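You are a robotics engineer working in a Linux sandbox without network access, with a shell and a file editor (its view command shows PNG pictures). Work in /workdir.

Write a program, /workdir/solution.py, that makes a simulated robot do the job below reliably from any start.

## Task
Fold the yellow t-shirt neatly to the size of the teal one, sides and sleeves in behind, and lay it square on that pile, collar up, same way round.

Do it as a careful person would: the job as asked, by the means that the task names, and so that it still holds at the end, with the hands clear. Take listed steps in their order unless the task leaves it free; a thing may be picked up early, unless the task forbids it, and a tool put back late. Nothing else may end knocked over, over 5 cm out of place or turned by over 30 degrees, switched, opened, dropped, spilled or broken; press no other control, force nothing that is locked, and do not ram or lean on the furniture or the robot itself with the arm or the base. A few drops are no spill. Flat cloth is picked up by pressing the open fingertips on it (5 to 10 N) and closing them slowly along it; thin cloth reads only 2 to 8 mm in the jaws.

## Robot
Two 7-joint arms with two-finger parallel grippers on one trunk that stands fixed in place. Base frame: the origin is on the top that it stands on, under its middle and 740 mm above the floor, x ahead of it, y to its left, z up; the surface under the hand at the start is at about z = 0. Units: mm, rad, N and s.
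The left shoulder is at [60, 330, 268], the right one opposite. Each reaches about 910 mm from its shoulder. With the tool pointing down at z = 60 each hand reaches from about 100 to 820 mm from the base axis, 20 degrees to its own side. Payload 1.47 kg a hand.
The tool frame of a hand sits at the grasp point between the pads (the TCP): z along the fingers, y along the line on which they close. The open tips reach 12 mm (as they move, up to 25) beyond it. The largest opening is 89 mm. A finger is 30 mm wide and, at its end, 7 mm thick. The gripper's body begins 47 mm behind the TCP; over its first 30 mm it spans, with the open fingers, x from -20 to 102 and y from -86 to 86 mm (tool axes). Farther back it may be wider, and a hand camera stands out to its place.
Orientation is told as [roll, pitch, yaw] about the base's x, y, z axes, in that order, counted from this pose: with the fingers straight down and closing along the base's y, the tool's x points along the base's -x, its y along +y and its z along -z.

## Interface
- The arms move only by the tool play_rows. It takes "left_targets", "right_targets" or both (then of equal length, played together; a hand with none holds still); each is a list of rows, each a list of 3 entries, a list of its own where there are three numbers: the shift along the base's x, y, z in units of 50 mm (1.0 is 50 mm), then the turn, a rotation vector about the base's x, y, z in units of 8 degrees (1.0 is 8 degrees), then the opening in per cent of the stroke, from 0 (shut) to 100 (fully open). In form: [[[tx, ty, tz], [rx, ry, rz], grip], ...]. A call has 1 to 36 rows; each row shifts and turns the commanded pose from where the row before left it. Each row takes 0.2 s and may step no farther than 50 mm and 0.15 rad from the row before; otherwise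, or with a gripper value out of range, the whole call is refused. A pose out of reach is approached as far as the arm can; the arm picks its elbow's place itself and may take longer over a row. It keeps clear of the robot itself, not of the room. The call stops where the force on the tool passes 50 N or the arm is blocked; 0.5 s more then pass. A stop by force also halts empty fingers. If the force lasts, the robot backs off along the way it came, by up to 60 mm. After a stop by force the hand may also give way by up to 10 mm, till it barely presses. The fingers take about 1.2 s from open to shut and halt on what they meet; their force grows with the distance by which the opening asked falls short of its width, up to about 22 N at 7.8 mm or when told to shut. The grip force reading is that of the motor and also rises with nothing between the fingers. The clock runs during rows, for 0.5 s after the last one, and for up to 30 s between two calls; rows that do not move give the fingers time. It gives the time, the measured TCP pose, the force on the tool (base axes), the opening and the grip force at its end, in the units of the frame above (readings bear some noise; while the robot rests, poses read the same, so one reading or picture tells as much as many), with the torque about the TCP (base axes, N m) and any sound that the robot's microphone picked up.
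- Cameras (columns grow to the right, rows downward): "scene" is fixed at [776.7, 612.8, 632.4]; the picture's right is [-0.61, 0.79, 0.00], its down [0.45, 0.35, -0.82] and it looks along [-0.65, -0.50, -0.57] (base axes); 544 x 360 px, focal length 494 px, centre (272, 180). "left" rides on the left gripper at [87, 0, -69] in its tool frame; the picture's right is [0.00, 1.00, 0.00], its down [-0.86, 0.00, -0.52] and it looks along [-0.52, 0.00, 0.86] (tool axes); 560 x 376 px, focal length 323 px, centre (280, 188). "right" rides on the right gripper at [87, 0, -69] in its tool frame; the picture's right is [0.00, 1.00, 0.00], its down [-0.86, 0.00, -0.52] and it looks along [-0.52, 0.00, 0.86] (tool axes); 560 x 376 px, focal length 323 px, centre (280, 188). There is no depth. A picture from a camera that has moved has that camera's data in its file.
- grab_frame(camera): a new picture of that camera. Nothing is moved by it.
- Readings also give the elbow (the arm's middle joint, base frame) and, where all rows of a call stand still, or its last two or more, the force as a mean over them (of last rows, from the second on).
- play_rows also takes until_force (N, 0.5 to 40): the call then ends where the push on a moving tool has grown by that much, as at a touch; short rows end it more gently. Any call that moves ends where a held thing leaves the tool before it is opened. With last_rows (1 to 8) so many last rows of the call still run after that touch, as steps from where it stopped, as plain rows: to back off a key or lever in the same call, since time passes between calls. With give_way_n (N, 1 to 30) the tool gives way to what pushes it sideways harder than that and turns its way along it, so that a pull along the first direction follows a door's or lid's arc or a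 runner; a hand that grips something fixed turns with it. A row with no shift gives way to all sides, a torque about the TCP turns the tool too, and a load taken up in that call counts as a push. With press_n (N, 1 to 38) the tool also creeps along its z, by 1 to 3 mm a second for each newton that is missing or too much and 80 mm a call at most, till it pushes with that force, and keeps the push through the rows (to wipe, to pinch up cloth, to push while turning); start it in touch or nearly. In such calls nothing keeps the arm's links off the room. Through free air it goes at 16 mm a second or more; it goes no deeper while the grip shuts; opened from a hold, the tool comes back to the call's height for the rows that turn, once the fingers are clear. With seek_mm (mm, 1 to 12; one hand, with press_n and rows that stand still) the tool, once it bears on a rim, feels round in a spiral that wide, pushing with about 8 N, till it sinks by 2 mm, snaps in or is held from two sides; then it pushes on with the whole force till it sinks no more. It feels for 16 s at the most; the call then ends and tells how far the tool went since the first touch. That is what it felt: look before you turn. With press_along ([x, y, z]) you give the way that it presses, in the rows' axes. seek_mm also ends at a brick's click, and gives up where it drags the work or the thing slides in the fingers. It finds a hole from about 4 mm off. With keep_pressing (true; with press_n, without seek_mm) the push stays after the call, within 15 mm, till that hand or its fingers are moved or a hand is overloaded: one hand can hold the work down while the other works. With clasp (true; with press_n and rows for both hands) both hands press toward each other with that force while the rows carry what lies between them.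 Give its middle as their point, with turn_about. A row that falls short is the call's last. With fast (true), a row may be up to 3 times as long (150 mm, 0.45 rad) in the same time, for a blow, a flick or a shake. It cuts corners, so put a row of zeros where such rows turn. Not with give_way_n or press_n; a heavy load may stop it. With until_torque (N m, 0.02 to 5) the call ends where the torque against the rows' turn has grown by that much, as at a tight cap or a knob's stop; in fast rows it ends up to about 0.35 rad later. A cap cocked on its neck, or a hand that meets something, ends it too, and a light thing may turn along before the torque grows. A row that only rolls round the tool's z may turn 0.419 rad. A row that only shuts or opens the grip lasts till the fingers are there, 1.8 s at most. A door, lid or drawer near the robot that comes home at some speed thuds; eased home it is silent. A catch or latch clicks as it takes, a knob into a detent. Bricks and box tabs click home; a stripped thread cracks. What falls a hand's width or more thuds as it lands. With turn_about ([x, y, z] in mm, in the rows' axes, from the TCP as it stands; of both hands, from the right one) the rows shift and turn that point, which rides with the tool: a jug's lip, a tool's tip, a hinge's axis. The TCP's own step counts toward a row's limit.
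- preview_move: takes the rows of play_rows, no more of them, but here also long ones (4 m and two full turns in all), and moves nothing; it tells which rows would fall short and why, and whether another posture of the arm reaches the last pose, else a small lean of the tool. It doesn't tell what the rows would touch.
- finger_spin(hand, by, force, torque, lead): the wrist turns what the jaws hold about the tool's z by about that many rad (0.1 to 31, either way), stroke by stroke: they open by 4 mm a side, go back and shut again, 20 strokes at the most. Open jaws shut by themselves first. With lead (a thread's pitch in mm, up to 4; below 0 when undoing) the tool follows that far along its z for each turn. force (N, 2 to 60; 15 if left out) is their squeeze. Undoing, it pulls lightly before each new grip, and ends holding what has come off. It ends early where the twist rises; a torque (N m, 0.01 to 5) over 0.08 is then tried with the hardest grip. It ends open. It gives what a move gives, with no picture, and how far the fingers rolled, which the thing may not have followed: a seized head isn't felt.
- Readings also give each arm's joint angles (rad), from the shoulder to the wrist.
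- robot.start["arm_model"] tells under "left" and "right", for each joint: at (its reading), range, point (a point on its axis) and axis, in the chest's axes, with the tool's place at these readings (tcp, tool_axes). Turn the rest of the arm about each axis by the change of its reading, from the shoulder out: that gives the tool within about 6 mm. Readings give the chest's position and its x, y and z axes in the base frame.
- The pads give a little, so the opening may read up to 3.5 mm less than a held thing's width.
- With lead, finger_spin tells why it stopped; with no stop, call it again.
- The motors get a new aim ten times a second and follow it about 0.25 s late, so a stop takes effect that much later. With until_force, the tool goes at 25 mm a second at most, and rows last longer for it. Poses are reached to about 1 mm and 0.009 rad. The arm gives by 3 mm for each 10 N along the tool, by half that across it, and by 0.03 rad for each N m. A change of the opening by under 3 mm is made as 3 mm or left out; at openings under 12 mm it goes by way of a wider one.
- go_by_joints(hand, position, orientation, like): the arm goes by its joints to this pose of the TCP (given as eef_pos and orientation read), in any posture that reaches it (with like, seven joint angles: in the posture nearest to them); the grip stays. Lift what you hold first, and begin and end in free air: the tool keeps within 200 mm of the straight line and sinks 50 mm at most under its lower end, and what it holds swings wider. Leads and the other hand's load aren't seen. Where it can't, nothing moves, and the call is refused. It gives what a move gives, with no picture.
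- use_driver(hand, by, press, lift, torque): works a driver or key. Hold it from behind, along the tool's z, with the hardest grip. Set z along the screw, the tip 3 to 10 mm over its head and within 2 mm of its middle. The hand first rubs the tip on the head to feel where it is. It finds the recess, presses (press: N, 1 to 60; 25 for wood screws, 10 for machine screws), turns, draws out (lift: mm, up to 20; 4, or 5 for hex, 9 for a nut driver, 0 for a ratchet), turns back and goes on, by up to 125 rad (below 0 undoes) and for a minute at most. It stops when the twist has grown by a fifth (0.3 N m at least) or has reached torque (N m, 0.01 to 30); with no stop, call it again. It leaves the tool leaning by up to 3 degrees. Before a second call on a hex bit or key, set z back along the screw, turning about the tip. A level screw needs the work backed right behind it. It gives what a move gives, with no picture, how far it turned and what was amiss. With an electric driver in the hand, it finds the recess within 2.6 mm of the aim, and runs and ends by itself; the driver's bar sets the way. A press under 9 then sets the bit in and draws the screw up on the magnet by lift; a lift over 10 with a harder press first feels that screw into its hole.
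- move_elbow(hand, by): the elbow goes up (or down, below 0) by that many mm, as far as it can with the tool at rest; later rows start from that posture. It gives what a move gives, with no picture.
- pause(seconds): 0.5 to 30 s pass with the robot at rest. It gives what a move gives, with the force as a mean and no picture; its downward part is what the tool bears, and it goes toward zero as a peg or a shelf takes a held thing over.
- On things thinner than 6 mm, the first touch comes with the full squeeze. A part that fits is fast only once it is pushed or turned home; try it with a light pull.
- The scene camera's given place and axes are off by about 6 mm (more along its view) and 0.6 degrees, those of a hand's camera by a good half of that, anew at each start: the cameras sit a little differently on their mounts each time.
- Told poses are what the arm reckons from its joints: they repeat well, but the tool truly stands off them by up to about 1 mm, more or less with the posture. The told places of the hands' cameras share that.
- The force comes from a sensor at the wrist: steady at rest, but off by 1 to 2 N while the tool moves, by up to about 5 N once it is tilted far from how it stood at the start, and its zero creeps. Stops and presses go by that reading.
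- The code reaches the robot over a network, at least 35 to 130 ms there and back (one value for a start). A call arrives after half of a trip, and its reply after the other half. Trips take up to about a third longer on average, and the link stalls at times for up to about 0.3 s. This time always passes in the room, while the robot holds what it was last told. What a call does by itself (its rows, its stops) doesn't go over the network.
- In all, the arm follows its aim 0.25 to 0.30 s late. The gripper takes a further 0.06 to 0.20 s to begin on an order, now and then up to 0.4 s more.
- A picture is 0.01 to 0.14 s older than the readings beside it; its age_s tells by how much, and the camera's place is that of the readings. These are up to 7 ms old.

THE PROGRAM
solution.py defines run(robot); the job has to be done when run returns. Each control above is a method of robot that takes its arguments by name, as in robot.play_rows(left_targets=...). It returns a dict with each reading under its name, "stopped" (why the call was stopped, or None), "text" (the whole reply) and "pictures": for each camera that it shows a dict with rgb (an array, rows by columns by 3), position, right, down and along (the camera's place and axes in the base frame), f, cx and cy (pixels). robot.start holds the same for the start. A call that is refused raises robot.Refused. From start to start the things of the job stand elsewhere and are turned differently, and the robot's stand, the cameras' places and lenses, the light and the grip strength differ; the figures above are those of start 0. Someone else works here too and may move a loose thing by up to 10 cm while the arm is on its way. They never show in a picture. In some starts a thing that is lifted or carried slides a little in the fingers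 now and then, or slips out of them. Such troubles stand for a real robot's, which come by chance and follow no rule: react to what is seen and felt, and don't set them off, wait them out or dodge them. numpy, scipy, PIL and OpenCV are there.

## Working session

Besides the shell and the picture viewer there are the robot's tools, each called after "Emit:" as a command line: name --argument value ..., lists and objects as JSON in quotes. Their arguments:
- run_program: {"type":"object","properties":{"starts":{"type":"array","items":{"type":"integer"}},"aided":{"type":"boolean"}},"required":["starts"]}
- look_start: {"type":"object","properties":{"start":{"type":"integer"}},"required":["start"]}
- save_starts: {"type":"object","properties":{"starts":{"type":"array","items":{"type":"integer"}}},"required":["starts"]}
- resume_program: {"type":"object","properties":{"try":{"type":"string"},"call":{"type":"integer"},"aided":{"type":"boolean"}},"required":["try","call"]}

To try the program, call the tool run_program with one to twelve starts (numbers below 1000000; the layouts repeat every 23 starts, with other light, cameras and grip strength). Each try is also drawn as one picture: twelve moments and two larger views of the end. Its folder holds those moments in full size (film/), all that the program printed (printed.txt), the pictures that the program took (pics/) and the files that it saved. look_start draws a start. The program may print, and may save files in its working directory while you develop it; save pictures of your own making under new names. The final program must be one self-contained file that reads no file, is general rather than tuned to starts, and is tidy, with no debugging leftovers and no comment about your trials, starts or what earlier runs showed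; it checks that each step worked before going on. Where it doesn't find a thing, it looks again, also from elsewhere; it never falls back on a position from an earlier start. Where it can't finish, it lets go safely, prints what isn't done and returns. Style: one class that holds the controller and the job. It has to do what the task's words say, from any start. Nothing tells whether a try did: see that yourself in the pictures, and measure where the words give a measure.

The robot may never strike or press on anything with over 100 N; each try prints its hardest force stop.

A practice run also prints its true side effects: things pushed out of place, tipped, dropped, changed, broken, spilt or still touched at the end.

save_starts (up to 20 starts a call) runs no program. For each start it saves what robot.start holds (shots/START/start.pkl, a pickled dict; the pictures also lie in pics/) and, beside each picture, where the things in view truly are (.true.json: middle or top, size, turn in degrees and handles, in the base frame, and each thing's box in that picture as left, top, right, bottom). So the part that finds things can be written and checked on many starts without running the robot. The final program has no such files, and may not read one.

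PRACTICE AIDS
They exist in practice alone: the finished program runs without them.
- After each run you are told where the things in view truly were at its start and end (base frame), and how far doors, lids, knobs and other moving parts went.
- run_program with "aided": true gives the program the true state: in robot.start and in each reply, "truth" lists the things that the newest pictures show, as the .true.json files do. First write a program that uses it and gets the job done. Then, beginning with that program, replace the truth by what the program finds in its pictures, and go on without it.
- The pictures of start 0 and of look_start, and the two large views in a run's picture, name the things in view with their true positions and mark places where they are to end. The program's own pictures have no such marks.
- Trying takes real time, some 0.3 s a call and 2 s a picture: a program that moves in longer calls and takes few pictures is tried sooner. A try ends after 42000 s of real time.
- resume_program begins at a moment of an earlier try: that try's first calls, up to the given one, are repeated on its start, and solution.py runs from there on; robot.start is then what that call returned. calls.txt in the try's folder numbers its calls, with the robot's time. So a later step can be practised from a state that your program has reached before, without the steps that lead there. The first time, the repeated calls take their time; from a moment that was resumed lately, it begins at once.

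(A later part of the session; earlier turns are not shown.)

```bash
cd /workdir; sed -n 800,1130p main.py
```

```text
                if plan is None:
                    continue
                self.take(plan, 20.0, 8.0)
                path = plan.carry[hand]
            else:
                twist = np.clip(now.yaw - self.bearing(hand, at), -2.5, 2.5)
                path = [p._replace(yaw=self.bearing(hand, p.at) + twist) for p in path]
                if not self.feasible({hand: path}):
                    continue
            self.move({hand: path[:5]}, dwell=2)
            self.move({hand: path[5:]})
            self.ends, self.spot = [end], end + 0.45 * (start - end)
            self.release({hand: 20 * unit(end - start)})
            return True
        return False

    def open_out(self, wanted):
        """Draw the shirt out by the first of the wanted grasps, or else of its tips, that a hand can get."""
        options = [(g, h) for g in wanted + self.tips() for h in sorted(HANDS, key=lambda h: -self.pinchable(h, g.edge))]
        options.sort(key=lambda o: short(self.pinchable(o[1], o[0].edge), -10) // 15)
        if not any(self.plan_take({hand: grasp}, {}, {}) and self.draw_out(hand, grasp) for grasp, hand in options[:12]):
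            raise Hitch("no tip of the shirt is in reach")

    def triangle_cost(self, lay):
        """How badly a shirt laid out by a hem corner and a sleeve would lie for the next grasp."""
        cost = 0
        for side in (1, -1):
            tip, end = lay.world(side * 110 - 285j), lay.world(-side * 235)
            cost += pinch_cost(self.by_pair((tip, end))) + short(self.on_table(tip), 45) + 0.5 * short(self.clear(lay.world(side * 190 - 150j)), 10)
        return cost

    def hem_cost(self, lay):
        """How badly a shirt laid out by its sleeves would lie for taking its hem."""
        a, b = lay.world(160 - 325j), lay.world(-160 - 325j)
        return 2 * pinch_cost(self.by_pair((a, b)) - 10) + sum(0.5 * short(self.clear(lay.world(w)), 10) for w in (-160j, 160 - 160j, -160 - 160j, -325j))

    def abreast_cost(self, left, right, slack=0.0):
        """How badly two hands would stand close beside each other, with their cameras turned outwards."""
        yaw = np.angle((left - right) / 1j)
        twists = (np.pi / 2 + SIDE[h] * (yaw - self.bearing(h, z)) for h, z in zip(HANDS, (left, right)))
        return sum(200 * short(2.8 + slack - twist) for twist in twists) + 2 * short(self.apart(left, right), 5)

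    def folding_cost(self, shirt):
        """How badly a flat shirt would lie for folding."""
        rim = [shirt.world(w) for w in trace(PATTERN, 60.0)]
        cost = sum(0.5 * short(self.clear(z), 8) + 0.15 * short(self.on_table(z), 8) for z in rim)
        for side in (1, -1):
            stages = [[shirt.world(flank(w, side)) for w in pair] for pair in ((215 + 120j, 145 + 403j), (-10 + 120j, 50 + 403j))]
            cost += 1.5 * pinch_cost(self.by_pair(*stages))
        line = shirt.turn * np.sign(shirt.turn.imag + 1e-6)
        for v, slack, margin in ((HEM.imag - 15, 0.0, self.pinchable), (230, 0.0, self.reach), (45, 0.2, self.reach)):
            left, right = (shirt.world(1j * v) + SIDE[h] * 74 * line for h in HANDS)
            cost += self.abreast_cost(left, right, slack) + sum(2 * short(margin(h, z), 12) for h, z in zip(HANDS, (left, right)))
        cost += sum(60 * (shirt.off(frame) < 40) for frame in self.unfit)
        return cost + self.PARITY * short(1.5 - np.abs(np.angle(-shirt.turn / self.home.turn)))

    def plan_lay(self, grasps, span, drape, cost_of, sides=(1, -1)):
        """The best few ways to lay down the shirt when it hangs from two grasps.

        A lay's frame has the held ends at -span/2 and span/2 and the cloth at negative v; the left
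        hand is at side * span/2.
        """
        plans, everywhere, length = [], self.placements(), -drape[-1].imag
        now = [self.jaw(grasps[h]) for h in HANDS]
        for side in sides:
            left, right = (everywhere.world(s * span / 2) for s in (side, -side))
            keep = np.nonzero(self.by_both(left, right) > -45)[0]
            lay, left, right = Frame(everywhere.origin[keep], everywhere.turn[keep]), left[keep], right[keep]
            cost = 3 * pinch_cost(self.by_both(left, right)) + cost_of(lay) + 0.02 * np.abs(lay.world(-0.5j * length) - 400)
            cost += 3 * self.brushing(lay, drape) + 0.4 * self.brushing(lay, drape[-2:] - 60j)
            left, right = (z - 1j * lay.turn * (length + 20) for z in (left, right))
            cost += 2 * (short(self.reach("left", left, 790)) + short(self.reach("right", right, 790)))
            cost += sum(short(self.apart(*self.between(now, (left, right), share)), 50) for share in (0.35, 0.7, 1))
            cost += 4 * np.abs(np.angle((left - right) / (now[0] - now[1]))) + short(self.by_both(*now), 5)
            plans += [Lay(cost[k], grasps, Frame(lay.origin[k], lay.turn[k]), side, span, drape) for k in best_few(cost, lay, 3)]
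        return sorted(plans, key=lambda plan: plan.cost)

    @staticmethod
    def between(start, end, share):
        """A pair of places part of the way from one pair to another."""
        middle = (sum(start) + (sum(end) - sum(start)) * share) / 2
        a, b = (start[0] - start[1]) / 1j, (end[0] - end[1]) / 1j
        half = (np.abs(a) + (np.abs(b) - np.abs(a)) * share) * 0.5j * np.exp(1j * (np.angle(a) + (np.angle(b) - np.angle(a)) * share))
        return middle + half, middle - half

    def lay_out(self, lay, spare=0.0):
        """Lift the shirt by two places, pull the spare length out of it and lay it down; False if the arms cannot."""
        _, grasps, frame, side, span, drape, _ = lay
        way, line, length = 1j * frame.turn, side * frame.turn, -drape[-1].imag
        ends = frame.origin + line * (span - spare) / 2 * np.array([1, -1])
        for run_up in np.arange(length + 90, length - 40, -10):
            if min(self.reach(h, end - way * run_up, 780) for h, end in zip(HANDS, ends)) > 15 and \
                    (run_up < length + 20 or not self.brushing(frame, drape[-2:] + 1j * (length - run_up))):
                break
        now, paths, closings = [self.jaw(grasps[h]) for h in HANDS], {}, {}
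        lifts = [(self.between(now, ends - way * run_up, share), (length + 85) * rise)
                 for share, rise in ((0, 0.3), (0.12, 0.9), (0.55, 1), (1, 1))]
        for k, hand in enumerate(HANDS):
            touch = ends[k] - way * (run_up - 10)
            paths[hand] = [Pose(pair[k], height) for pair, height in lifts]
            paths[hand] += [Pose(touch, length - 20), Pose(touch + way * (length - 90), 70.0), Pose(ends[k] - way * 25, 22.0), Pose(ends[k], 7.0)]
            closings[hand] = [1j * (pair[0] - pair[1]) for pair, _ in lifts] + [way] * 2 + [way + SIDE[hand] * line] * 2
        plan = self.plan_take(grasps, paths, closings, slack=1.5)
        if plan is None:
            return False
        self.take(plan, 11.0, 8.0)
        paths = plan.carry
        if spare:
            self.move({h: path[:4] for h, path in paths.items()})
            self.move({h: [Pose(path[3].at + SIDE[h] * line * spare * 0.8)] for h, path in paths.items()}, until_force=2.5)
            gain = (abs(self.pose("left").at - self.pose("right").at) - (span - spare) - 8) / 2
            paths = {h: [p._replace(at=p.at + SIDE[h] * line * gain) for p in path[4:]] for h, path in paths.items()}
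        self.move(paths)
        self.ends, self.spot = [self.pose(h).at for h in HANDS], frame.world(-0.5j * length)
        self.release({h: way * 30 for h in HANDS})
        return True

    def pairings(self, pair):
        """The ways to give two grasps to the two hands that look possible."""
        ways = [dict(zip(HANDS, pair[::order])) for order in (1, -1)]
        return [grasps for grasps in ways if self.by_both(*(g.edge for g in grasps.values())) > -50]

    def lay_by_tips(self, pairs, drape, cost_of):
        """Lay the shirt out taut by whichever of some pairs of grasps suits the arms best."""
        lays = [lay for a, b in pairs for grasps in self.pairings((a, b))
                for lay in self.plan_lay(grasps, abs(a.edge - b.edge) - 30, drape, cost_of)]
        return any(self.lay_out(lay, 40.0) for lay in sorted(lays, key=lambda lay: lay.cost + 0.2 * lay.span)[:6])

    def end_grasp(self, end, out):
        """A grasp at the tip of the cloth that lies furthest out near where a hand let go."""
        near = self.view.rim[np.abs(self.view.rim - end) < 75]
        return self.tip_grasp(near[np.argmax(along(near, out))]) if len(near) else None

    def landmark(self, frame, corner, ends):
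        """A grasp at a corner of the pattern, if that corner shows or was let go last."""
        expected = frame.world(corner)
        for end in ends:
            if abs(end - expected) < (95 if corner.imag > ARMPIT.imag else 140):
                return self.end_grasp(end, unit(end - np.mean(ends)) + 0.6 * unit(expected - frame.world(230j)))
        for place, out, _ in sorted(corners(self.view.rim), key=lambda c: abs(c[0] - expected)):
            if abs(place - expected) < (32 if corner.imag > ARMPIT.imag else 55) and self.on_table(place) > 8:
                return Grasp(place, out, *self.CORNER_GRASP)
        return None

    def neighbours(self, ends):
        """Pairs of grasps: the tip that hung lowest between two ends, with either of those ends."""
        rim = self.view.rim
        apex = self.tip_grasp(rim[np.argmax(np.abs(across(rim - ends[0], unit(ends[1] - ends[0]))))])
        grasps = [self.end_grasp(end, unit(end - np.mean(ends)) + 0.6 * unit(end - apex.edge)) for end in ends]
        return [(apex, grasp) for grasp in grasps if grasp and abs(grasp.edge - apex.edge) > 230]

    def front_shows(self, frame):
        w = frame.local(GRID[self.view.ink])
        return ((np.abs(w.real) < 90) & (np.abs(w.imag - 170) < 75)).sum() * CELL ** 2 > 250

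    def lay_by_hem(self, hems, frame, front_up):
        """Lay the shirt out by its hem corners: face down for folding, or so that the hands can swap corners."""
        span, lays = 2 * (HEM.real - 0.7 * (self.CORNER_GRASP[0] - FINGER)) + 4, []
        for grasps in self.pairings(hems):
            down = np.sign(along(grasps["left"].edge - grasps["right"].edge, frame.turn)) * (-1 if front_up else 1)
            flat = self.plan_lay(grasps, span, HEM_DRAPE, lambda lay: self.folding_cost(Frame(lay.world(1j * HEM_DRAPE[-1].imag), lay.turn)))
            lays += [lay for lay in flat if lay.side == down]
            if min(lay.cost for lay in lays) > flat[0].cost + 50:
                for side in (1, -1):
                    swaps = self.plan_lay(grasps, span, HEM_DRAPE, lambda lay: self.swap_cost(lay, side), [side])
                    lays += [lay._replace(cost=lay.cost + flat[0].cost + 10 + 120 * self.swaps, swap=True) for lay in swaps]
        for lay in sorted(lays, key=lambda lay: lay.cost)[:6]:
            if self.lay_out(lay):
                self.swaps += lay.swap
                return True
        return False

    def swap_cost(self, lay, side):
        body = [lay.world(u - 1j * v) for u in (-150, 0, 150) for v in (100, 250)]
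        return 3 * short(self.by_both(lay.world(-side * 160), lay.world(side * 160)), 25) + \
            sum(0.2 * short(self.clear(z), 10) + 0.1 * short(self.on_table(z), 10) for z in body)

    def lay_by_length(self, end):
        """Take a drawn-out shirt by its two ends, or draw it out again by its tail if it is short."""
        rim = self.view.rim
        tail = rim[np.argmax(np.abs(rim - end))]
        head = rim[np.argmax(np.abs(rim - tail) - np.abs(rim - end) / 2)]
        pair = self.tip_grasp(tail), self.tip_grasp(head)
        self.draws += 1
        self.note("drawn", score=abs(head - tail), ends=[head, tail])
        if abs(head - tail) > 490 - 25 * self.draws and self.lay_by_tips([pair], DIAGONAL_DRAPE, self.triangle_cost):
            self.draws = self.lays = self.swaps = 0
        else:
            self.open_out([pair[0]])

    def spread(self):
        """Take the shirt one step nearer to lying flat and face down; True if it does and can be folded there."""
        ends, self.ends = self.ends, []
        if len(ends) == 1:
            return self.lay_by_length(ends[0])
        score, frame = self.recognise(ends)
        known = score > 330
        hems, sleeves = ([known and self.landmark(frame, flank(w, s), ends) for s in (1, -1)] for w in (HEM, SLEEVE))
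        front_up = known and self.front_shows(frame)
        misfit, self.frame = self.match(frame, []) if known else (np.inf, None)
        self.note("spread", score=score, hems=[bool(g) for g in hems], sleeves=[bool(g) for g in sleeves], front=front_up, misfit=misfit, frame=frame, ends=ends)
        if misfit < 20 + 3 * (self.lays + self.restarts) and not front_up and self.foldable():
            return True
        self.lays += 1
        if self.lays > 6 or not (all(hems) and self.lays != 4 and self.lay_by_hem(hems, frame, front_up) or
                                 all(sleeves) and self.lay_by_tips([sleeves], SLEEVE_DRAPE, self.hem_cost) or
                                 all(hems) and self.lay_by_hem(hems, frame, front_up) or
                                 ends and self.lay_by_tips(self.neighbours(ends), SIDE_DRAPE, self.hem_cost)):
            self.restarts += bool(ends)
            self.lays = self.swaps = 0
            self.open_out([g for g in hems + sleeves if g] + self.tips()[self.restarts % 3:])
        return False

    # ------------------------------------------------------------------ folding

    def plan_flip(self, moves, level, arc):
        """A plan to carry each grasp over in an arc so that its edge lands on a goal, or None."""
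        for hands in sorted(itertools.permutations(HANDS, len(moves)),
                            key=lambda hs: -min(self.pinchable(h, z) for h, (g, goal) in zip(hs, moves) for z in (g.edge, goal))):
            grasps, paths = {}, {}
            for hand, (grasp, goal) in sorted(zip(hands, moves)):
                start = self.jaw(grasp)
                end = goal - unit(goal - start) * (grasp.depth - FINGER)
                roll = unit(goal - start) * self.ROLL
                grasps[hand] = grasp
                paths[hand] = [Pose(start + (end - start) * share, level + arc * abs(end - start) * rise, lean=roll * share if self.ROLL else None)
                               for share, rise in ((0.04, 0.3), (0.22, 0.8), (0.5, 1), (0.78, 0.75), (0.96, 0.25), (1, 0))]
            if len(moves) == 2 and min(self.apart(a.at, b.at) for a, b in zip(*paths.values())) < -15 or \
                    max(abs(self.jaw(grasp) - self.base[h]) for h, grasp in grasps.items()) > 770:
                continue
            plan = self.plan_take(grasps, paths, {h: [grasps[h].out] * 6 for h in hands}, slack=0.25)
            if plan:
                return plan
        return None

    def flip(self, plan, thickness, wipe):
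        if plan is None:
            raise Hitch("the fold is out of reach")
        errors = self.take(plan, thickness, 12.0)
        self.move({h: [p._replace(at=p.at + errors[h]) for p in path] for h, path in plan.carry.items()}, step=30.0)
        self.release({h: -grasp.out * (grasp.depth + 12) * wipe for h, grasp in plan.grasps.items()})

    def outermost(self, side, low, high):
        """The point of the rim furthest out to one side between two levels of the shirt."""
        w = self.frame.local(self.view.rim)
        w = w[(w.imag > low) & (w.imag < high)]
        if not len(w):
            raise Hitch("the shirt has lost its shape")
        return w[np.argmax(side * w.real)]

    def edge_grasp(self, edge, out, sizes):
        """A grasp at a place on the shirt's rim, deeper after each miss."""
        return Grasp(self.frame.world(edge), out * self.frame.turn, *(size + 5 * self.retry for size in sizes))

    def side_moves(self, side):
        """Grasps at the sleeve and at the hem on one side, each with the place where its edge is to land."""
        crease, moves = side * (self.size.real / 2 + self.ALLOW), []
        for low, high, extra in ((105, 135, 8), (HEM.imag - 38, HEM.imag - 30, 0)):
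            edge = self.outermost(side, low, high)
            edge -= side * min(short(self.on_table(self.frame.world(edge)), 24) * 1.5, side * edge.real - 150) * (side * edge.real > 150)
            moves.append((self.edge_grasp(edge, side, np.add(self.SIDE_GRASP, extra)), self.frame.world(2 * crease - edge.conjugate())))
        return moves

    def half_moves(self, places):
        """Grasps at the hem, at the given places across it, that fold the shirt to the pile's length."""
        w, crease = self.frame.local(self.view.rim), self.size.imag + self.HALF_ALLOW
        edges = [u + 1j * w[np.abs(w.real - u) < 8].imag.max() for u in places]
        return [(self.edge_grasp(edge, 1j, self.HEM_GRASP), self.frame.world(edge.conjugate() + 2j * crease)) for edge in edges]

    def foldable(self):
        """Whether both sleeves lie outside the body and two hands can make all the folds where the shirt lies."""
        if min(side * self.outermost(side, 105, 190).real for side in (1, -1)) < 180 - 5 * self.lays or \
                any(self.frame.off(frame) < 15 for frame in self.unfit):
            return False
        flips = [self.side_moves(1), self.side_moves(-1), self.half_moves(np.array([1, -1]) * (self.size.real / 2 - 20))]
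        if all(self.plan_flip(moves, 13.0, self.ARC) for moves in flips):
            return True
        self.unfit.append(self.frame)
        return False

    def fold_side(self, side):
        moves = self.side_moves(side)
        plan = self.plan_flip(moves, 13.0, self.ARC)
        if not plan:
            self.flip(self.plan_flip(moves[:1], 13.0, self.ARC), 6.0, self.WIPE)
            self.look(self.frame.world(220j))
            self.note("sleeve", frame=self.frame)
            self.park()
            plan = self.plan_flip([(self.side_moves(side)[1][0], moves[1][1])], 11.0, self.ARC)
        self.flip(plan, 6.0, self.WIPE)

    def fold_half(self):
        """Fold the lower half over the upper one."""
        sides = np.array([self.outermost(side, HEM.imag - 45, HEM.imag - 25).real for side in (1, -1)])
        plans = (self.plan_flip(self.half_moves(sides - np.array([inset, -inset])), 20.0, self.HALF_ARC) for inset in (20, 14, 26))
        self.flip(next(filter(None, plans), None), 11.0, self.HALF_WIPE)
        self.spot = self.frame.world(115j)

    # ------------------------------------------------------------------ stacking

    def pile_room(self):
        """Map of how far each place is from what the sliding pile must not run into or off."""
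        room = np.minimum(self.on_table(GRID) + 30, self.off_feet(GRID))
        for back in self.edges[0][0] * 1j ** np.arange(4):
            if back.real < -0.3:
                room = np.minimum(room, max(along(base, back) for base in self.base.values()) + 90 - along(GRID, back))
        if not self.stacked:
            room = np.minimum(room, CELL * (distance_transform_edt(~self.view.cloth) - distance_transform_edt(self.view.cloth)))
        return room

    def pile_margin(self, room, pile):
        rim = trace(np.array([self.size, -self.size.conjugate(), -self.size, self.size.conjugate()]) / 2, 26.0)
        return np.min([room[cells(pile.world(w))] for w in rim], axis=0)

    def pusher(self, shift, angle):
        """Which way and where two fingertips push the pile for a motion, in its own axes, and how unsure that is."""
        way = 1j ** np.rint(np.angle(shift) / (np.pi / 2))
        depth, width = (np.abs(along(self.size, direction)) / 2 for direction in (way, 1j * way))
        forward = np.maximum(along(shift, way), 1.0)
        slant = across(shift, way) / forward
        centre = -depth * slant - self.GYRATION ** 2 * angle / forward
        offset = np.clip(centre, 80 - width, width - 80)
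        return way, way * (1j * offset - depth), short(26 - np.abs(centre - offset)) + 100 * short(0.37 - np.abs(slant))

    def leg_cost(self, room, start, goal, caution):
        """Cost of moving the pile in one go, for either hand: pressed on from above, or pushed once it is loaded."""
        shift, angle = start.motion_to(goal)
        frames = [start.advanced(shift * share, angle * share) for share in np.linspace(0, 1, 8)]
        margins = np.array([self.pile_margin(room, frame) for frame in frames[1:]])
        cost = 8 + 0.02 * np.abs(shift) + 4 * np.abs(angle) + np.mean(4 * short(margins, 4) + 0.3 * short(margins, 22), axis=0)
        places = [frame.origin for frame in frames]
```

```bash
cd /workdir; sed -n 1130,1470p main.py
```

```text
        places = [frame.origin for frame in frames]
        if self.stacked:
            way, contact, doubt = self.pusher(shift, angle)
            places = [frames[0].world(contact - 45 * way)] + [frame.world(contact - 15 * way) for frame in frames]
            wrists = [frame.world(contact - 130 * way) for frame in frames]
            cost = cost + caution * np.minimum(doubt, 150) * (1 + np.abs(shift) / 150)
            cost += short(np.min([self.off_feet(z) for z in places + wrists], axis=0), 60)
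            cost = cost + [0.15 * short(np.min([self.reach(hand, z) for z in wrists], axis=0)) for hand in HANDS]
        reach = np.array([np.min([self.reach(hand, z, 720 if self.stacked else 740) for z in places], axis=0) for hand in HANDS])
        return cost + 0.5 * short(reach, 10) + 3 * short(reach, -25)

    def plan_legs(self, room, goal):
        """Cost of the best way of one or two legs to a goal for the pile, and a few first legs with their hands."""
        way, length, slant, bend = (a.ravel() for a in np.meshgrid(1j ** np.arange(4), np.geomspace(12, 600, 26), *[np.linspace(-1, 1, 9)] * 2))
        if self.stacked:
            vias = self.pile.advanced(way * length * (1 + 0.36j * slant), bend * length / 260)
        else:
            vias = self.pile.advanced(way * length * np.exp(0.7j * slant), 2.4 * bend)
        vias = Frame(np.r_[goal.origin, vias.origin], np.r_[goal.turn, vias.turn])
        rest = np.minimum(0.8 * self.leg_cost(room, vias, goal, 0.5).min(axis=0) + 2, 0.6 * vias.off(goal))
        cost = self.leg_cost(room, self.pile, vias, 2.0) + rest + 100 * (rest > 25) * (vias.off(self.pile) < 60)
        legs = sorted((cost[h, k], h, k) for h in range(2) for k in best_few(cost[h], vias, 8))
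        return cost.min(), [(HANDS[h], vias.pick(k)) for _, h, k in legs[:12]]

    def drag_pile(self, hand, frames):
        """Press on the pile and lead it through some frames; False if the arm cannot."""
        outs = frames.origin - self.base[hand]
        far = np.abs(outs).argmax()
        places = frames.world(-unit(outs[far]) / frames.turn[far] * np.clip(abs(outs[far]) - 690, 0, 35))
        bearings = np.unwrap(self.bearing(hand, places))
        twists = np.unwrap(np.angle(frames.turn)) - bearings
        path = [Pose(at, PILE_TOP - 12, yaw, 0j, STROKE) for at, yaw in zip(places, bearings + twists - (twists.max() + twists.min()) / 2)]
        flight = self.approach({hand: path[0]._replace(height=HOVER + 15)}, {hand: path})
        if flight is None:
            return False
        self.move(flight)
        self.move({hand: [Pose(height=PILE_TOP - 8, lean=0j)]}, step=25.0)
        self.press([hand], self.SLIDE_PRESS)
        if self.pose(hand).height < PILE_TOP / 3:
            raise Hitch("the pile is not where it was")
        self.move({hand: [p._replace(height=None) for p in path[1:]]}, step=30.0, dwell=1, press_n=self.SLIDE_PRESS)
        self.move({hand: [Pose(height=HOVER + 25)]})
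        return True

    def push_paths(self, hand, frames, way, contact, slack):
        """Ways for two leaning fingertips to come up to the foot of the pile, follow it through some frames and leave."""
        frames = frames.pick([0, *range(len(frames.origin)), -1])
        backs = np.r_[34, np.full(len(frames.origin) - 2, slack), 28]
        for lean, camera in ((0.42, -1), (0.45, 1), (0.22, -1), (0.3, 1), (0.0, -1)):
            places = frames.world(contact - way * (backs + 14 - 42 * lean))
            yaws = np.unwrap(np.angle(camera * way * frames.turn))
            yaws += nearest(yaws.mean(), self.bearing(hand, places).mean()) - yaws.mean()
            path = [Pose(at, 4 - 15 * lean, yaw, lean * way * turn, STROKE) for at, yaw, turn in zip(places, yaws, frames.turn)]
            outs = places - self.base[hand]
            most = np.interp(np.abs(outs), (200, 280, 470, 720), (0, 0.28, 0.28, 0.7))
            if (along(lean * way * frames.turn, unit(outs)) < most).all() and np.abs(yaws - self.bearing(hand, places)).max() < 2.95:
                yield path + [path[-1]._replace(height=HOVER + 35)]

    def push_pile(self, frames, pushers, slack=0.0):
        """Push the pile through some frames, each hand the way and at the place given; False if the arms cannot."""
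        for choice in itertools.product(*(self.push_paths(h, frames, *pusher, slack) for h, pusher in pushers.items())):
            paths = dict(zip(pushers, choice))
            flight = self.approach({h: path[0]._replace(height=HOVER + 35) for h, path in paths.items()}, paths)
            if flight:
                self.move(flight)
                self.move(paths, step=28.0)
                return True
        return False

    def slide(self, shift, angle, hand=None, pushers=None):
        """Move the pile by a steady motion and measure it afresh; False if the arms cannot."""
        shares = np.linspace(0, 1, int(abs(shift) / 55 + abs(angle) / 0.26) + 2)
        frames, self.touched = self.pile.advanced(shift * shares, angle * shares), True
        self.park()
        if pushers:
            done = self.push_pile(frames, pushers, 3.0)
        elif self.stacked:
            done = self.push_pile(frames, {hand: self.pusher(shift, angle)[:2]})
        else:
            done = self.drag_pile(hand, frames)
        if done:
            self.pile = frames.pick(-1)
            self.find_pile(self.pile.origin)
        return done

    def move_pile(self, goal, good_enough):
        """Slide the pile towards a goal, looking after each leg, until it lies well enough or gets no nearer."""
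        costs = [np.inf] * 2
        while len(costs) < 10 and not good_enough():
            cost, legs = self.plan_legs(self.pile_room(), goal)
            if cost > costs[-2] - 3 and not self.stacked or not any(self.slide(*self.pile.motion_to(via), hand) for hand, via in legs):
                break
            costs.append(cost)

    def place_pile(self, cost_of, spare):
        """Slide the pile to where it is of most use, unless it lies nearly as well as that."""
        if cost_of(self.pile) <= spare:
            return
        room, places, anchor = self.pile_room(), self.placements(20, 800), self.pile if self.stacked else self.home
        places = places.pick(self.pile_margin(room, places) > 14)
        cost = cost_of(places) + 0.03 * np.abs(places.origin - anchor.origin) + 14 * np.abs(np.angle(places.turn / anchor.turn))
        cost += 0.5 * short(self.pile_margin(room, places), 30)
        if cost_of(self.pile) <= cost_of(places.pick(cost.argmin())) + spare:
            return
        goals = best_few(cost, places, 4) + best_few(cost + self.leg_cost(room, self.pile, places, 2.0).min(axis=0), places, 2)
        effort, k = min((cost[k] + self.plan_legs(room, places.pick(k))[0], k) for k in goals)
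        if effort < cost_of(self.pile) + 25:
            self.move_pile(places.pick(k), lambda: cost_of(self.pile) < cost_of(places.pick(k)) + spare)

    def spinning_cost(self, pile):
        """How badly a pile would lie for being turned between both hands."""
        return sum(short(70 - np.abs(np.abs(pile.origin - base) - 495)) for base in self.base.values()) + \
            2 * short(self.on_table(pile.origin), 135) + short(self.off_feet(pile.origin), 250)

    def spin_pile(self, angle):
        """Turn the loaded pile on the spot between both hands, by as much of an angle as they can; False if by none."""
        for part in np.arange(angle + 0.08 * np.sign(angle), 0.3 * np.sign(angle), -0.25 * np.sign(angle)):
            frames, options = self.pile.advanced(0j, np.linspace(0, part, 7)), []
            for way in 1j ** np.arange(4):
                contact = -way * complex(abs(along(self.size, way)) / 2, np.sign(angle) * (abs(across(self.size, way)) / 2 - 95))
                options.append((self.apart(frames.world(1.1 * contact), frames.world(-1.1 * contact)).min(), way, contact))
            margin, way, contact = max(options, key=lambda option: option[0])
            if margin > 0 and self.slide(0j, part, pushers={"left": (way, contact), "right": (-way, -contact)}):
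                return True
        return False

    def bring_home(self):
        """Put the pile back where it stood, the way round it stood."""
        for spare in (30, 30, 5, 5) * self.stacked:
            if abs(self.pile.turn - self.home.turn) > 0.5:
                self.place_pile(self.spinning_cost, spare)
                self.spin_pile(np.angle(self.home.turn / self.pile.turn))
        self.move_pile(self.home, lambda: self.pile.off(self.home) < 28)
        if not self.at_home():
            raise Hitch("the pile is not back in its place")

    def at_home(self):
        return abs(self.pile.origin - self.home.origin) < 30 and abs(self.pile.turn - self.home.turn) < 0.35

    def parking_cost(self, pile):
        """How much a pile would be in the way of spreading the shirt."""
        zone = (np.arange(120, 701, 58)[:, None] + 1j * np.arange(-360, 361, 60)).ravel()
        zone = zone[(self.on_table(zone) > 0) & (np.abs(zone - 250) < 470)]
        return sum(0.2 * short(np.abs(z - pile.origin), 210) for z in zone)

    def packet_grasps(self):
        """The grasps at the two corners of one end of the folded shirt, and the length that hangs from them."""
        frame, end, (depth, gap) = self.frame, self.END, self.PACKET_GRASP
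        w = frame.local(self.view.rim)
        sides = np.array([self.outermost(side, 70, 190).real for side in (1, -1)])
        places = sides - (self.INSET - 3 * self.retry) * np.array([1, -1])
        edges = [(end * w[np.abs(w.real - u) < 12].imag).max() for u in places]
        inset = min(edges) - depth
        grasps = [Grasp(frame.world(u + 1j * end * edge), end * 1j * frame.turn, edge - inset, min(gap - depth + edge - inset, 86))
                  for u, edge in zip(places, edges)]
        crease = w[np.abs(w.real - sides.mean()) < 40].imag.max()
        ends = w.imag.min() if self.on_table(frame.origin) > 0 else crease - self.size.imag, crease
        return grasps, inset + FINGER - end * ends[end < 0], ends[1] - ends[0]

    def landing(self, pile, grasps, hang, length):
        """The way the hands go as they lay the folded shirt on a pile, and where each of them starts and ends."""
        way, line = self.END * 1j * pile.turn, (self.jaw(grasps[0]) - self.jaw(grasps[1])) * -pile.turn / self.frame.turn
        ends = [pile.origin + way * (hang - length / 2 + self.OVERSHOOT) + side * line / 2 for side in (1, -1)]
        return way, [end - way * (hang + self.DRAG) for end in ends], ends

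    def stacking_cost(self, pile):
        """How badly a pile would lie for taking the folded shirt."""
        grasps, hang, length = self.packet_grasps()
        now, swing = [self.jaw(g) for g in grasps], np.angle(-pile.turn / self.frame.turn)
        _, starts, ends = self.landing(pile, grasps, hang, length)
        order = 1 if self.by_both(*now) > self.by_both(*now[::-1]) else -1
        cost = 3 * np.abs(swing) + 100 * short(self.SWING - np.abs(swing)) + 0.02 * np.abs(np.mean(starts, axis=0) - np.mean(now))
        for (left, right), far in ((starts[::order], 680), (ends[::order], 690)):
            cost += 2 * (pinch_cost(self.reach("left", left, far)) + pinch_cost(self.reach("right", right, far))) + self.abreast_cost(left, right)
        cost += (np.abs(pile.turn - self.home.turn) > 0.5) * (6 + np.minimum(0.1 * self.spinning_cost(pile), 12))
        return cost + sum(3 * short(np.abs(g.edge + 25 * g.out - pile.origin), 170) for g in grasps)

    def plan_stack(self):
        """A plan to lift the folded shirt by two corners and lay it on the pile the other way up, or None."""
        pair, hang, length = self.packet_grasps()
        way, starts, ends = self.landing(self.pile, pair, hang, length)
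        out, now, top = pair[0].out, [self.jaw(g) for g in pair], PILE_TOP + hang
        order = max((1, -1), key=lambda order: self.by_both(*now[::order]))
        for lean in sorted({self.LEAN, self.LEAN * 0.6, 0.0}, reverse=True):
            paths, closings, peeled = {}, {}, np.array(now) - out * self.PEEL
            middle, line = peeled.mean(), (now[0] - now[1]) / 2
            for hand, k in zip(HANDS, (0, 1)[::order]):
                turns = np.exp(1j * np.angle(way / -out) * np.array([0.5, 1]))
                aloft = [middle + (np.mean(starts) - middle) * share + (1 - 2 * k) * line * turn for share, turn in zip((0.5, 1), turns)]
                paths[hand] = [Pose(now[k] - out * 12, 60.0), Pose(peeled[k], hang - 10), Pose(aloft[0], top + 25), Pose(aloft[1], top + 25),
                               Pose(starts[k] + way * 8, top - 5), Pose(ends[k] - way * (30 + self.DRAG), PILE_TOP + self.DROP + 50),
                               Pose(ends[k] - way * 8, PILE_TOP + self.DROP + 12), Pose(ends[k], PILE_TOP + self.DROP)]
                if lean:
                    paths[hand][5:] = [p._replace(lean=-way * lean * s) for p, s in zip(paths[hand][5:], (0.7, 1, 1))]
                closings[hand] = [out, out, out * turns[0]] + [way] * 5
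            plan = self.plan_take(dict(zip(HANDS, pair[::order])), paths, closings, 0.25, self.TILT)
            if plan:
                return plan
        return None

    def stack(self):
        """Bring the pile to where both hands reach it, if it is not there, and lay the folded shirt on it."""
        for spare in (25, 5):
            self.place_pile(self.stacking_cost, spare)
            self.park()
            plan = self.plan_stack()
            if plan:
                break
        else:
            raise Hitch("the pile cannot be reached")
        self.take(plan, 22.0, self.PACKET_TRUST)
        self.move({h: path[:4] for h, path in plan.carry.items()}, step=35.0, dwell=3)
        self.move({h: path[4:] for h, path in plan.carry.items()}, step=25.0)
        self.stacked, self.seat, self.spot = True, None, self.pile.origin
        self.release({h: self.END * 1j * self.pile.turn * (g.depth + 10) * self.PACKET_WIPE for h, g in plan.grasps.items()})

    # ------------------------------------------------------------------ the job

    def shape(self, folds):
        """Outline of the shirt after the given folds: 1 and -1 for its sides, 0 for its lower half."""
        edge = self.size.real / 2
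        folded = np.r_[HALF[:3], edge + 27j, edge + 1j * (self.size.imag if 0 in folds else HEM.imag)]
        right, left = (folded if side in folds else HALF for side in (1, -1))
        return np.r_[right, -left[:0:-1].conj()]

    def match(self, guess, folds):
        """Fit the outline due after the given folds to the shirt; gives the worst misfit and the frame.

        Sleeves that are still to be folded and the very corners of the hem may lie as they like.
        """
        shape, rim = self.shape(folds), self.view.rim
        rim, due = rim[self.on_table(rim) > 6], trace(shape, 4.0)
        middle = guess.world(shape.mean()) + GRID[self.view.cloth].mean() - GRID[paint(guess.world(shape))].mean()

        def counts(frame, z):
            w = frame.local(z)
            free = (np.abs(w.real) > 145) & (np.abs(w.imag - 115) < 115) & (np.abs(w.real) < 270) & ~np.isin(np.sign(w.real), folds)
            return z[~free & (np.abs(np.abs(w.real) + 1j * w.imag - HEM) > 25) & (self.on_table(z) > 14)]

        fits = []
        for turn in guess.turn * np.exp(1j * np.array([0, -0.3, 0.3])):
            frame = register(rim, shape, Frame(middle - turn * shape.mean(), turn), (40, 30, 20, 16, 14, 14))[0]
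            pairs = (counts(frame, frame.world(due)), rim), (counts(frame, rim), frame.world(due))
            fits.append((max(cKDTree(xy(b)).query(xy(a))[0].max() for a, b in pairs), frame))
        return min(fits, key=lambda fit: fit[0])

    def note(self, what, **facts):
        pass

    def flaw(self, top):
        """By how much the shirt on the pile misses the pile's edges or size, or its print the middle."""
        w, half = xy(self.pile.local(top.rim)), xy(self.size) / 2
        low, high = w.min(axis=0) + half, w.max(axis=0) - half
        printed = self.pile.local(top.printed.mean())
        self.note("pile", low=low, high=high, printed=printed, size=top.size, turn=np.degrees(np.angle(top.frame.turn / self.pile.turn)),
                  fill=paint(top.rim).sum() * CELL ** 2 / top.size.real / top.size.imag, frame=self.pile)
        return max(np.abs([low, high, high - low]).max(), abs(printed.real), 30 - printed.imag)

    def finish(self):
        """Check the shirt on the pile and take the pile back to its place; False if the shirt has to be folded anew."""
        if self.seat is None:
            top = self.top_shirt(self.pile.origin)
            self.neat = top is not None and self.flaw(top) < self.FLAW
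            if top is None or not self.neat and self.refolds < self.REFOLDS:
                self.stacked, self.folds, self.refolds = False, [], self.refolds + 1
                return False
            self.seat = top.frame.motion_to(self.pile)
        else:
            self.find_pile(self.pile.origin)
        self.bring_home()
        return True

    def inspect(self):
        """Look where the pile and the shirt are and which folds the shirt has."""
        if self.spot is None:
            self.survey()
        self.track_pile()
        level = 3.0 + len(self.folds) ** 2 + PILE_TOP * (self.off_pile(self.spot) < 0)
        view = self.look(self.spot, level, 330.0 if 0 in self.folds else 500.0)
        if view.rim is None:
            self.spot = None
            raise Hitch("the shirt is not where it was")
        self.spot = GRID[view.cloth].mean()
        self.park()
        if self.folds:
            fits = [(*self.match(self.frame, folds), folds) for folds in (self.folds, self.folds[:-1])]
            misfit, self.frame, self.folds = min(fits, key=lambda fit: fit[0])
            self.note("fold", folds=self.folds, misfit=misfit, frame=self.frame, box=np.ptp(xy(self.frame.local(view.rim)), axis=0))
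            if misfit > self.MISFIT:
                self.folds = []

    def step(self):
        """Do the next thing that the shirt needs; True once it is on the pile and the pile in its place."""
        if self.stacked:
            return self.finish()
        self.inspect()
        if not self.folds and self.off_pile(GRID[self.view.cloth]).min() > -25:
            before = self.pile
            self.place_pile(self.parking_cost, 20)
            if self.pile.off(before) > 15:
                self.look(self.spot)
                self.park()
        if not (self.folds or self.spread()):
            self.attempts, self.retry = [], 0
            return False
        self.retry = self.attempts.count(len(self.folds))
        self.attempts.append(len(self.folds))
        if self.retry > 2:
            self.folds, self.unfit = [], self.unfit + [self.frame]
        elif 0 in self.folds:
            self.stack()
        elif len(self.folds) == 2:
            self.folds.append(0)
            self.fold_half()
        else:
            self.folds.append(-self.folds[0] if self.folds else 1)
            self.fold_side(self.folds[-1])
        return False

    def run(self):
        for _ in range(self.STEPS):
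            try:
                if self.step():
                    self.park()
                    print("The yellow shirt lies folded on the pile." if self.neat else "Not done: the yellow shirt is on the pile, but not neatly.")
                    return
            except Hitch as hitch:
                print(f"Trying again: {hitch}.")
                self.note("hitch " + str(hitch))
                self.let_go()
        with contextlib.suppress(Hitch):
            if self.pile and not self.stacked:
                self.bring_home()
        self.let_go()
        print("Not done: the pile is not back in its place." if self.stacked else "Not done: the yellow shirt does not lie folded on the pile.")


def run(robot):
    ShirtFolder(robot).run()
```

```bash
cd /workdir; cat devtail.py; cat mk.py; cat /tmp/tops.py /tmp/piles.py
```

```text
# ---------------------------------------------------------------- development only
import os, sys, time, traceback
VARIANT = {}


class Spy:
    q = {}
    teal = None

    def __init__(self, robot, log):
        self.robot, self.log, self.start, self.Refused, self.t0, self.truth, self.n = robot, log, robot.start, robot.Refused, time.time(), None, 0

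    def __getattr__(self, name):
        def call(**kw):
            self.n += 1
            who = "/".join(f.name for f in traceback.extract_stack()[-7:-1] if f.name not in ("run", "play", "move", "<module>", "_one", "<dictcomp>", "<listcomp>"))[-50:]
            try:
                r = getattr(self.robot, name)(**kw)
            except self.Refused as e:
                self.log(f"  #{self.n} {name} {who} REFUSED {e}")
                raise
            for t in r.get("truth") or []:
                if "yellow" in t["name"]:
                    self.truth = {k: v for k, v in t.items() if k not in ("box", "name")}
                elif "teal" in t["name"]:
                    self.teal = (t["centre"], t["yaw"])
            if name == "go_by_joints":
                self.log(f"  #{self.n} [{time.time() - self.t0:.0f}|{r['time']:.1f}] joints {kw['hand']} {np.round(self.q.get(kw['hand'], 0), 1).tolist()} -> {np.round(r[kw['hand'] + '_joint angles'], 1).tolist()} {r['stopped']}")
            elif name == "preview_move":
                if "fall short" in r["text"]:
                    self.log(f"  #{self.n} preview {who}: {r['text'][:200]}")
            elif name != "grab_frame":
                rows = len(kw.get("left_targets") or kw.get("right_targets") or [])
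                hands = [h for h in HANDS if h + "_targets" in kw]
                self.log(f"  #{self.n} [{time.time() - self.t0:.0f}|{r['time']:.1f}] {who} n={rows} " + " ".join(
                    f"{h[0].upper()}{np.round(r[h + '_eef_pos']).astype(int).tolist()} F{np.round(r[h + '_contact_force']).astype(int).tolist()} w{r[h + '_gripper_width']}/{r[h + '_grasp_force']:.0f}" for h in hands)
                    + (" STOP " + r["stopped"][:110] if r["stopped"] else ""))
            self.q = {h: r.get(h + '_joint angles', 0) for h in HANDS} if 'left_joint angles' in r else self.q
            return r
        return call


class Dev(ShirtFolder):
    count = 0
    CAP = 12500
    shots = []

    def picture(self, hand, level=0.0):
        self.last = super().picture(hand, level)
        return self.last

    def interpret(self, pictures):
        view = super().interpret(pictures)
        self.shots = [(v, p) for v, p in self.shots if v is self.view] + [(view, pictures)]
        return view

    def snap(self, tag):
        shot = self.robot.grab_frame(camera="scene")["pictures"]["scene"]
        cv2.imwrite(f"scene{self.robot.n:03d}_{tag}.jpg", np.asarray(shot["rgb"], np.uint8)[..., ::-1], [1, 92])

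    def move(self, paths, *a, **k):
        if time.time() - self.robot.t0 > self.CAP:
            raise TimeoutError
        n = len(next(iter(paths.values())))
        part = 2 if self.holding and 0 in self.folds and getattr(self, "carrying", False) else n
        for i in range(0, n, part):
            super().move({h: p[i:i + part] for h, p in paths.items()}, *a, **(k if i + part >= n else {**k, "dwell": 0}))
            if self.holding:
                self.snap("held")

    def release(self, tabs):
        super().release(tabs)
        self.snap("free")

    def stack(self):
        self.carrying = True
        super().stack()
        self.carrying = False

    def plan_stack(self):
        plan = super().plan_stack()
        self.log("  stackplan", plan and {h: [(complex(np.round(p.at)), round(float(p.height)), p.lean and round(abs(p.lean), 2)) for p in path] for h, path in plan.carry.items()},
                 "hang/length", np.round(self.packet_grasps()[1:]), "truth", self.robot.truth)
        return plan

    def plan_legs(self, room, goal):
        t = time.time()
        cost, legs = super().plan_legs(room, goal)
        show = lambda f: f"{np.round(f.origin)}/{np.degrees(np.angle(-f.turn)):.0f}"
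        self.log(f"  legs {show(self.pile)} -> {show(goal)} cost {cost:.0f} via {legs[0][0]} {show(legs[0][1])} {time.time() - t:.1f}s")
        return cost, legs

    def sight(self, hand, spot, level):
        return super().sight(hand, spot, level)

    def find_pile(self, at):
        super().find_pile(at)
        self.log(f"  pile {np.round(self.pile.origin)} yaw {np.degrees(np.angle(-self.pile.turn)):.0f} size {np.round(self.size)} true {self.robot.teal}")

    def survey(self):
        super().survey()
        self.log(f"  edges {[(round(np.degrees(np.angle(n))), float(d)) for n, d in self.edges]}")

    def top_shirt(self, at):
        top = super().top_shirt(at)
        if self.stacked:
            self.view = self.shots[-1][0]
            t = self.robot.truth
            if t and self.robot.teal:
                f = Frame(complex(*self.robot.teal[0][:2]), -np.exp(1j * np.radians(self.robot.teal[1])))
                L = lambda p: complex(np.round(f.local(complex(*p[:2]))))
                self.log("TRUTH corners", [L(p) for p in t["corners"]], "own", [(L(p), p[2]) for p in t["own_corners"]], "neck", L(t["neck"]), t["neck"][2], "top", t["top_z"], "open", t["lies_open"])
        return top

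    def take(self, plan, *a):
        errors = super().take(plan, *a)
        self.log("  took", {h: (complex(np.round(errors[h] / g.out)), round(abs(g.edge - self.base[h])), round(float(g.depth))) for h, g in plan.grasps.items()})
        return errors

    def push_pile(self, *a):
        done = super().push_pile(*a)
        self.log('  push', done, list(a[1]), np.round(a[0].origin[[0, -1]]), np.round(np.degrees(np.angle(-a[0].turn[[0, -1]]))))
        if done:
            self.snap("pushed")
        return done

    def lay_out(self, p, *a):
        self.log(f"  plan span {p.span:.0f} cost {p.cost:.0f} at {p.frame.origin} way {np.degrees(np.angle(1j * p.frame.turn)):.0f} side {p.side} swap {p.swap}")
        return super().lay_out(p, *a)

    def note(self, what, **facts):
        self.count += 1
        frame = facts.pop("frame", None)
        self.log(f"NOTE {self.count} {what} " + " ".join(f"{k}={np.round(np.array(v) * 1.0, 2).tolist() if v is not None and not isinstance(v, str) else v}" for k, v in facts.items())
                 + (f" at {np.round(frame.origin)} {np.degrees(np.angle(1j * frame.turn)):.0f}" if frame else "") + (f"\n  truth {self.robot.truth}" if self.robot.truth else ""))
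        view = self.view
        if view is None or view.rim is None:
            return
        self.pictures = next(p for v, p in self.shots if v is view)
        im = (sum(p[0] * p[1][..., None] for p in self.pictures) / np.maximum(sum(1 * p[1] for p in self.pictures), 1)[..., None]).clip(0, 255).astype(np.uint8)
        np.savez_compressed(f"view{self.count:02d}.npz", rgb=im * morph(view.cloth, cv2.MORPH_DILATE, 80)[..., None], seen=view.seen, cloth=view.cloth, ink=view.ink, rim=view.rim, ends=np.array(facts.get("ends") or []),
                            edges=np.array(self.edges), pile=np.array([*self.pile, self.size]))
        r, c = cells(view.rim.mean())
        im = cv2.resize(im, None, fx=2, fy=2, interpolation=cv2.INTER_CUBIC)
        def dots(z, colour, size=0):
            for i, j in zip(*cells(z)):
                cv2.circle(im, (2 * int(j), 2 * int(i)), size, colour, -1)
        dots(view.rim, (255, 255, 255))
        if frame and what != "pile":
            dots(frame.world(trace(PATTERN, 8.0)), (0, 0, 255), 1)
        if facts.get("ends"):
            dots(np.array(facts["ends"]), (255, 0, 255), 4)
        im = np.pad(im, ((320, 320), (320, 320), (0, 0)))[2 * r:2 * r + 640, 2 * c:2 * c + 640].copy()
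        cv2.putText(im, f"{self.count} {what} {facts.get('score', 0):.0f}", (5, 25), 0, 0.9, (255, 0, 0), 2)
        cv2.imwrite(f"note{self.count:02d}.png", im[..., ::-1])


def run(robot):
    file = open("log.txt", "w")
    log = lambda *a: print(*a, file=file, flush=True)
    job = Dev(Spy(robot, log))
    job.log = log
    start = int(os.getcwd().split("start")[-1].split("_")[0])
    for k, v in VARIANT.get(start, VARIANT.get("all", {})).items():
        setattr(job, k, v)
        log("variant", k, v)
    try:
        job.run()
    except Exception as e:
        log(traceback.format_exc())
        job.note("end")
        print("EXC", repr(e)[:100])
def make(V, tail=''):
    s=open('main.py').read()+open('devtail.py').read().replace("VARIANT = {}","VARIANT = "+repr(V))+(open(tail).read() if tail else '')
    compile(s,'solution.py','exec'); open('solution.py','w').write(s)
import sys,glob,re,cv2,numpy as np
run=sys.argv[1]; starts=sys.argv[2:]
ims=[]
for s in starts:
    d=f'/workdir/runs/{run}_start{s}'
    L=open(d+'/log.txt').read()
    m=re.findall(r'NOTE (\d+) pile',L)
    if not m: continue
    z=np.load(f'{d}/view{int(m[-1]):02d}.npz'); o,t,size=z['pile']
    u,v=np.meshgrid(np.arange(-140,140,.75),np.arange(-160,160,.75)); w=o+t*(-u*-1+1j*v)
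    k=(w-(-200-900j))/2
    im=cv2.remap(z['rgb'],k.imag.astype(np.float32),k.real.astype(np.float32),cv2.INTER_CUBIC)[...,::-1].copy()
    cv2.rectangle(im,(int((140-94.5)/.75),int((160-114.5)/.75)),(int((140+94.5)/.75),int((160+114.5)/.75)),(255,0,0),1)
    cv2.putText(im,s,(5,20),0,.7,(255,255,255),2); ims.append(im)
ims+=[ims[0]*0]*(-len(ims)%4)
cv2.imwrite('/tmp/s.png',np.vstack([np.hstack(ims[i:i+4]) for i in range(0,len(ims),4)]))
import sys,re,glob,json,cv2,numpy as np
def ortho(f,o,t,level,W=150,H=170,k=1.0):
    c=json.load(open(f[:-4]+'.json')); im=cv2.imread(f)
    u,v=np.meshgrid(np.arange(-W,W,k),np.arange(-H,H,k)); w=o+t*(u+1j*v)
    r=np.dstack([w.real,w.imag,np.full(w.shape,level)])-c['position']; d=r@c['along']
    return cv2.remap(im,(c['cx']-.5+c['f']*(r@c['right'])/d).astype('f4'),(c['cy']-.5+c['f']*(r@c['down'])/d).astype('f4'),cv2.INTER_CUBIC),c
def series(d):
    L=open(d+'/log.txt').read().split('\n'); calls=[l for l in open(d+'/calls.txt') if re.match(r'\s*\d+',l)]
    P=sorted(glob.glob(d+'/pics/*.png')); out=[]; last=None; n=0; moved=True
    grabs=[int(l.split()[0].rstrip(':.')) for l in calls if 'grab_frame' in l]
    for l in L:
        m=re.match(r'  #(\d+) .*top_shirt',l)
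        if m and 'preview' not in l: n=int(m[1])
        if 'drag_pile' in l or 'push True' in l: moved='drag' if 'drag' in l else 'push' if "'left', 'right'" not in l else 'spin'
        m=re.match(r'  pile \((\S+)\) yaw (\S+)',l)
        if m and moved: out.append((n+1,complex(m[1]),-np.exp(1j*np.radians(float(m[2]))),moved)); moved=False
    return out,grabs,P
if __name__=='__main__':
    rows=[]
    for s in sys.argv[2:]:
        d=f'/workdir/runs/{sys.argv[1]}_start{s}'; out,grabs,P=series(d); P=P[-len(grabs):]; ims=[]
        for n,o,t,what in out:
            if n not in grabs: continue
            im,c=ortho(P[grabs.index(n)],o,t,15,k=1.5); cv2.putText(im,f'{s} {what} #{n}',(3,14),0,.45,(255,255,255),1); ims.append(im)
        rows+=ims
    rows+=[rows[0]*0]*(-len(rows)%8)
    cv2.imwrite('/tmp/s.png',np.vstack([np.hstack(rows[i:i+8]) for i in range(0,len(rows),8)]))
```

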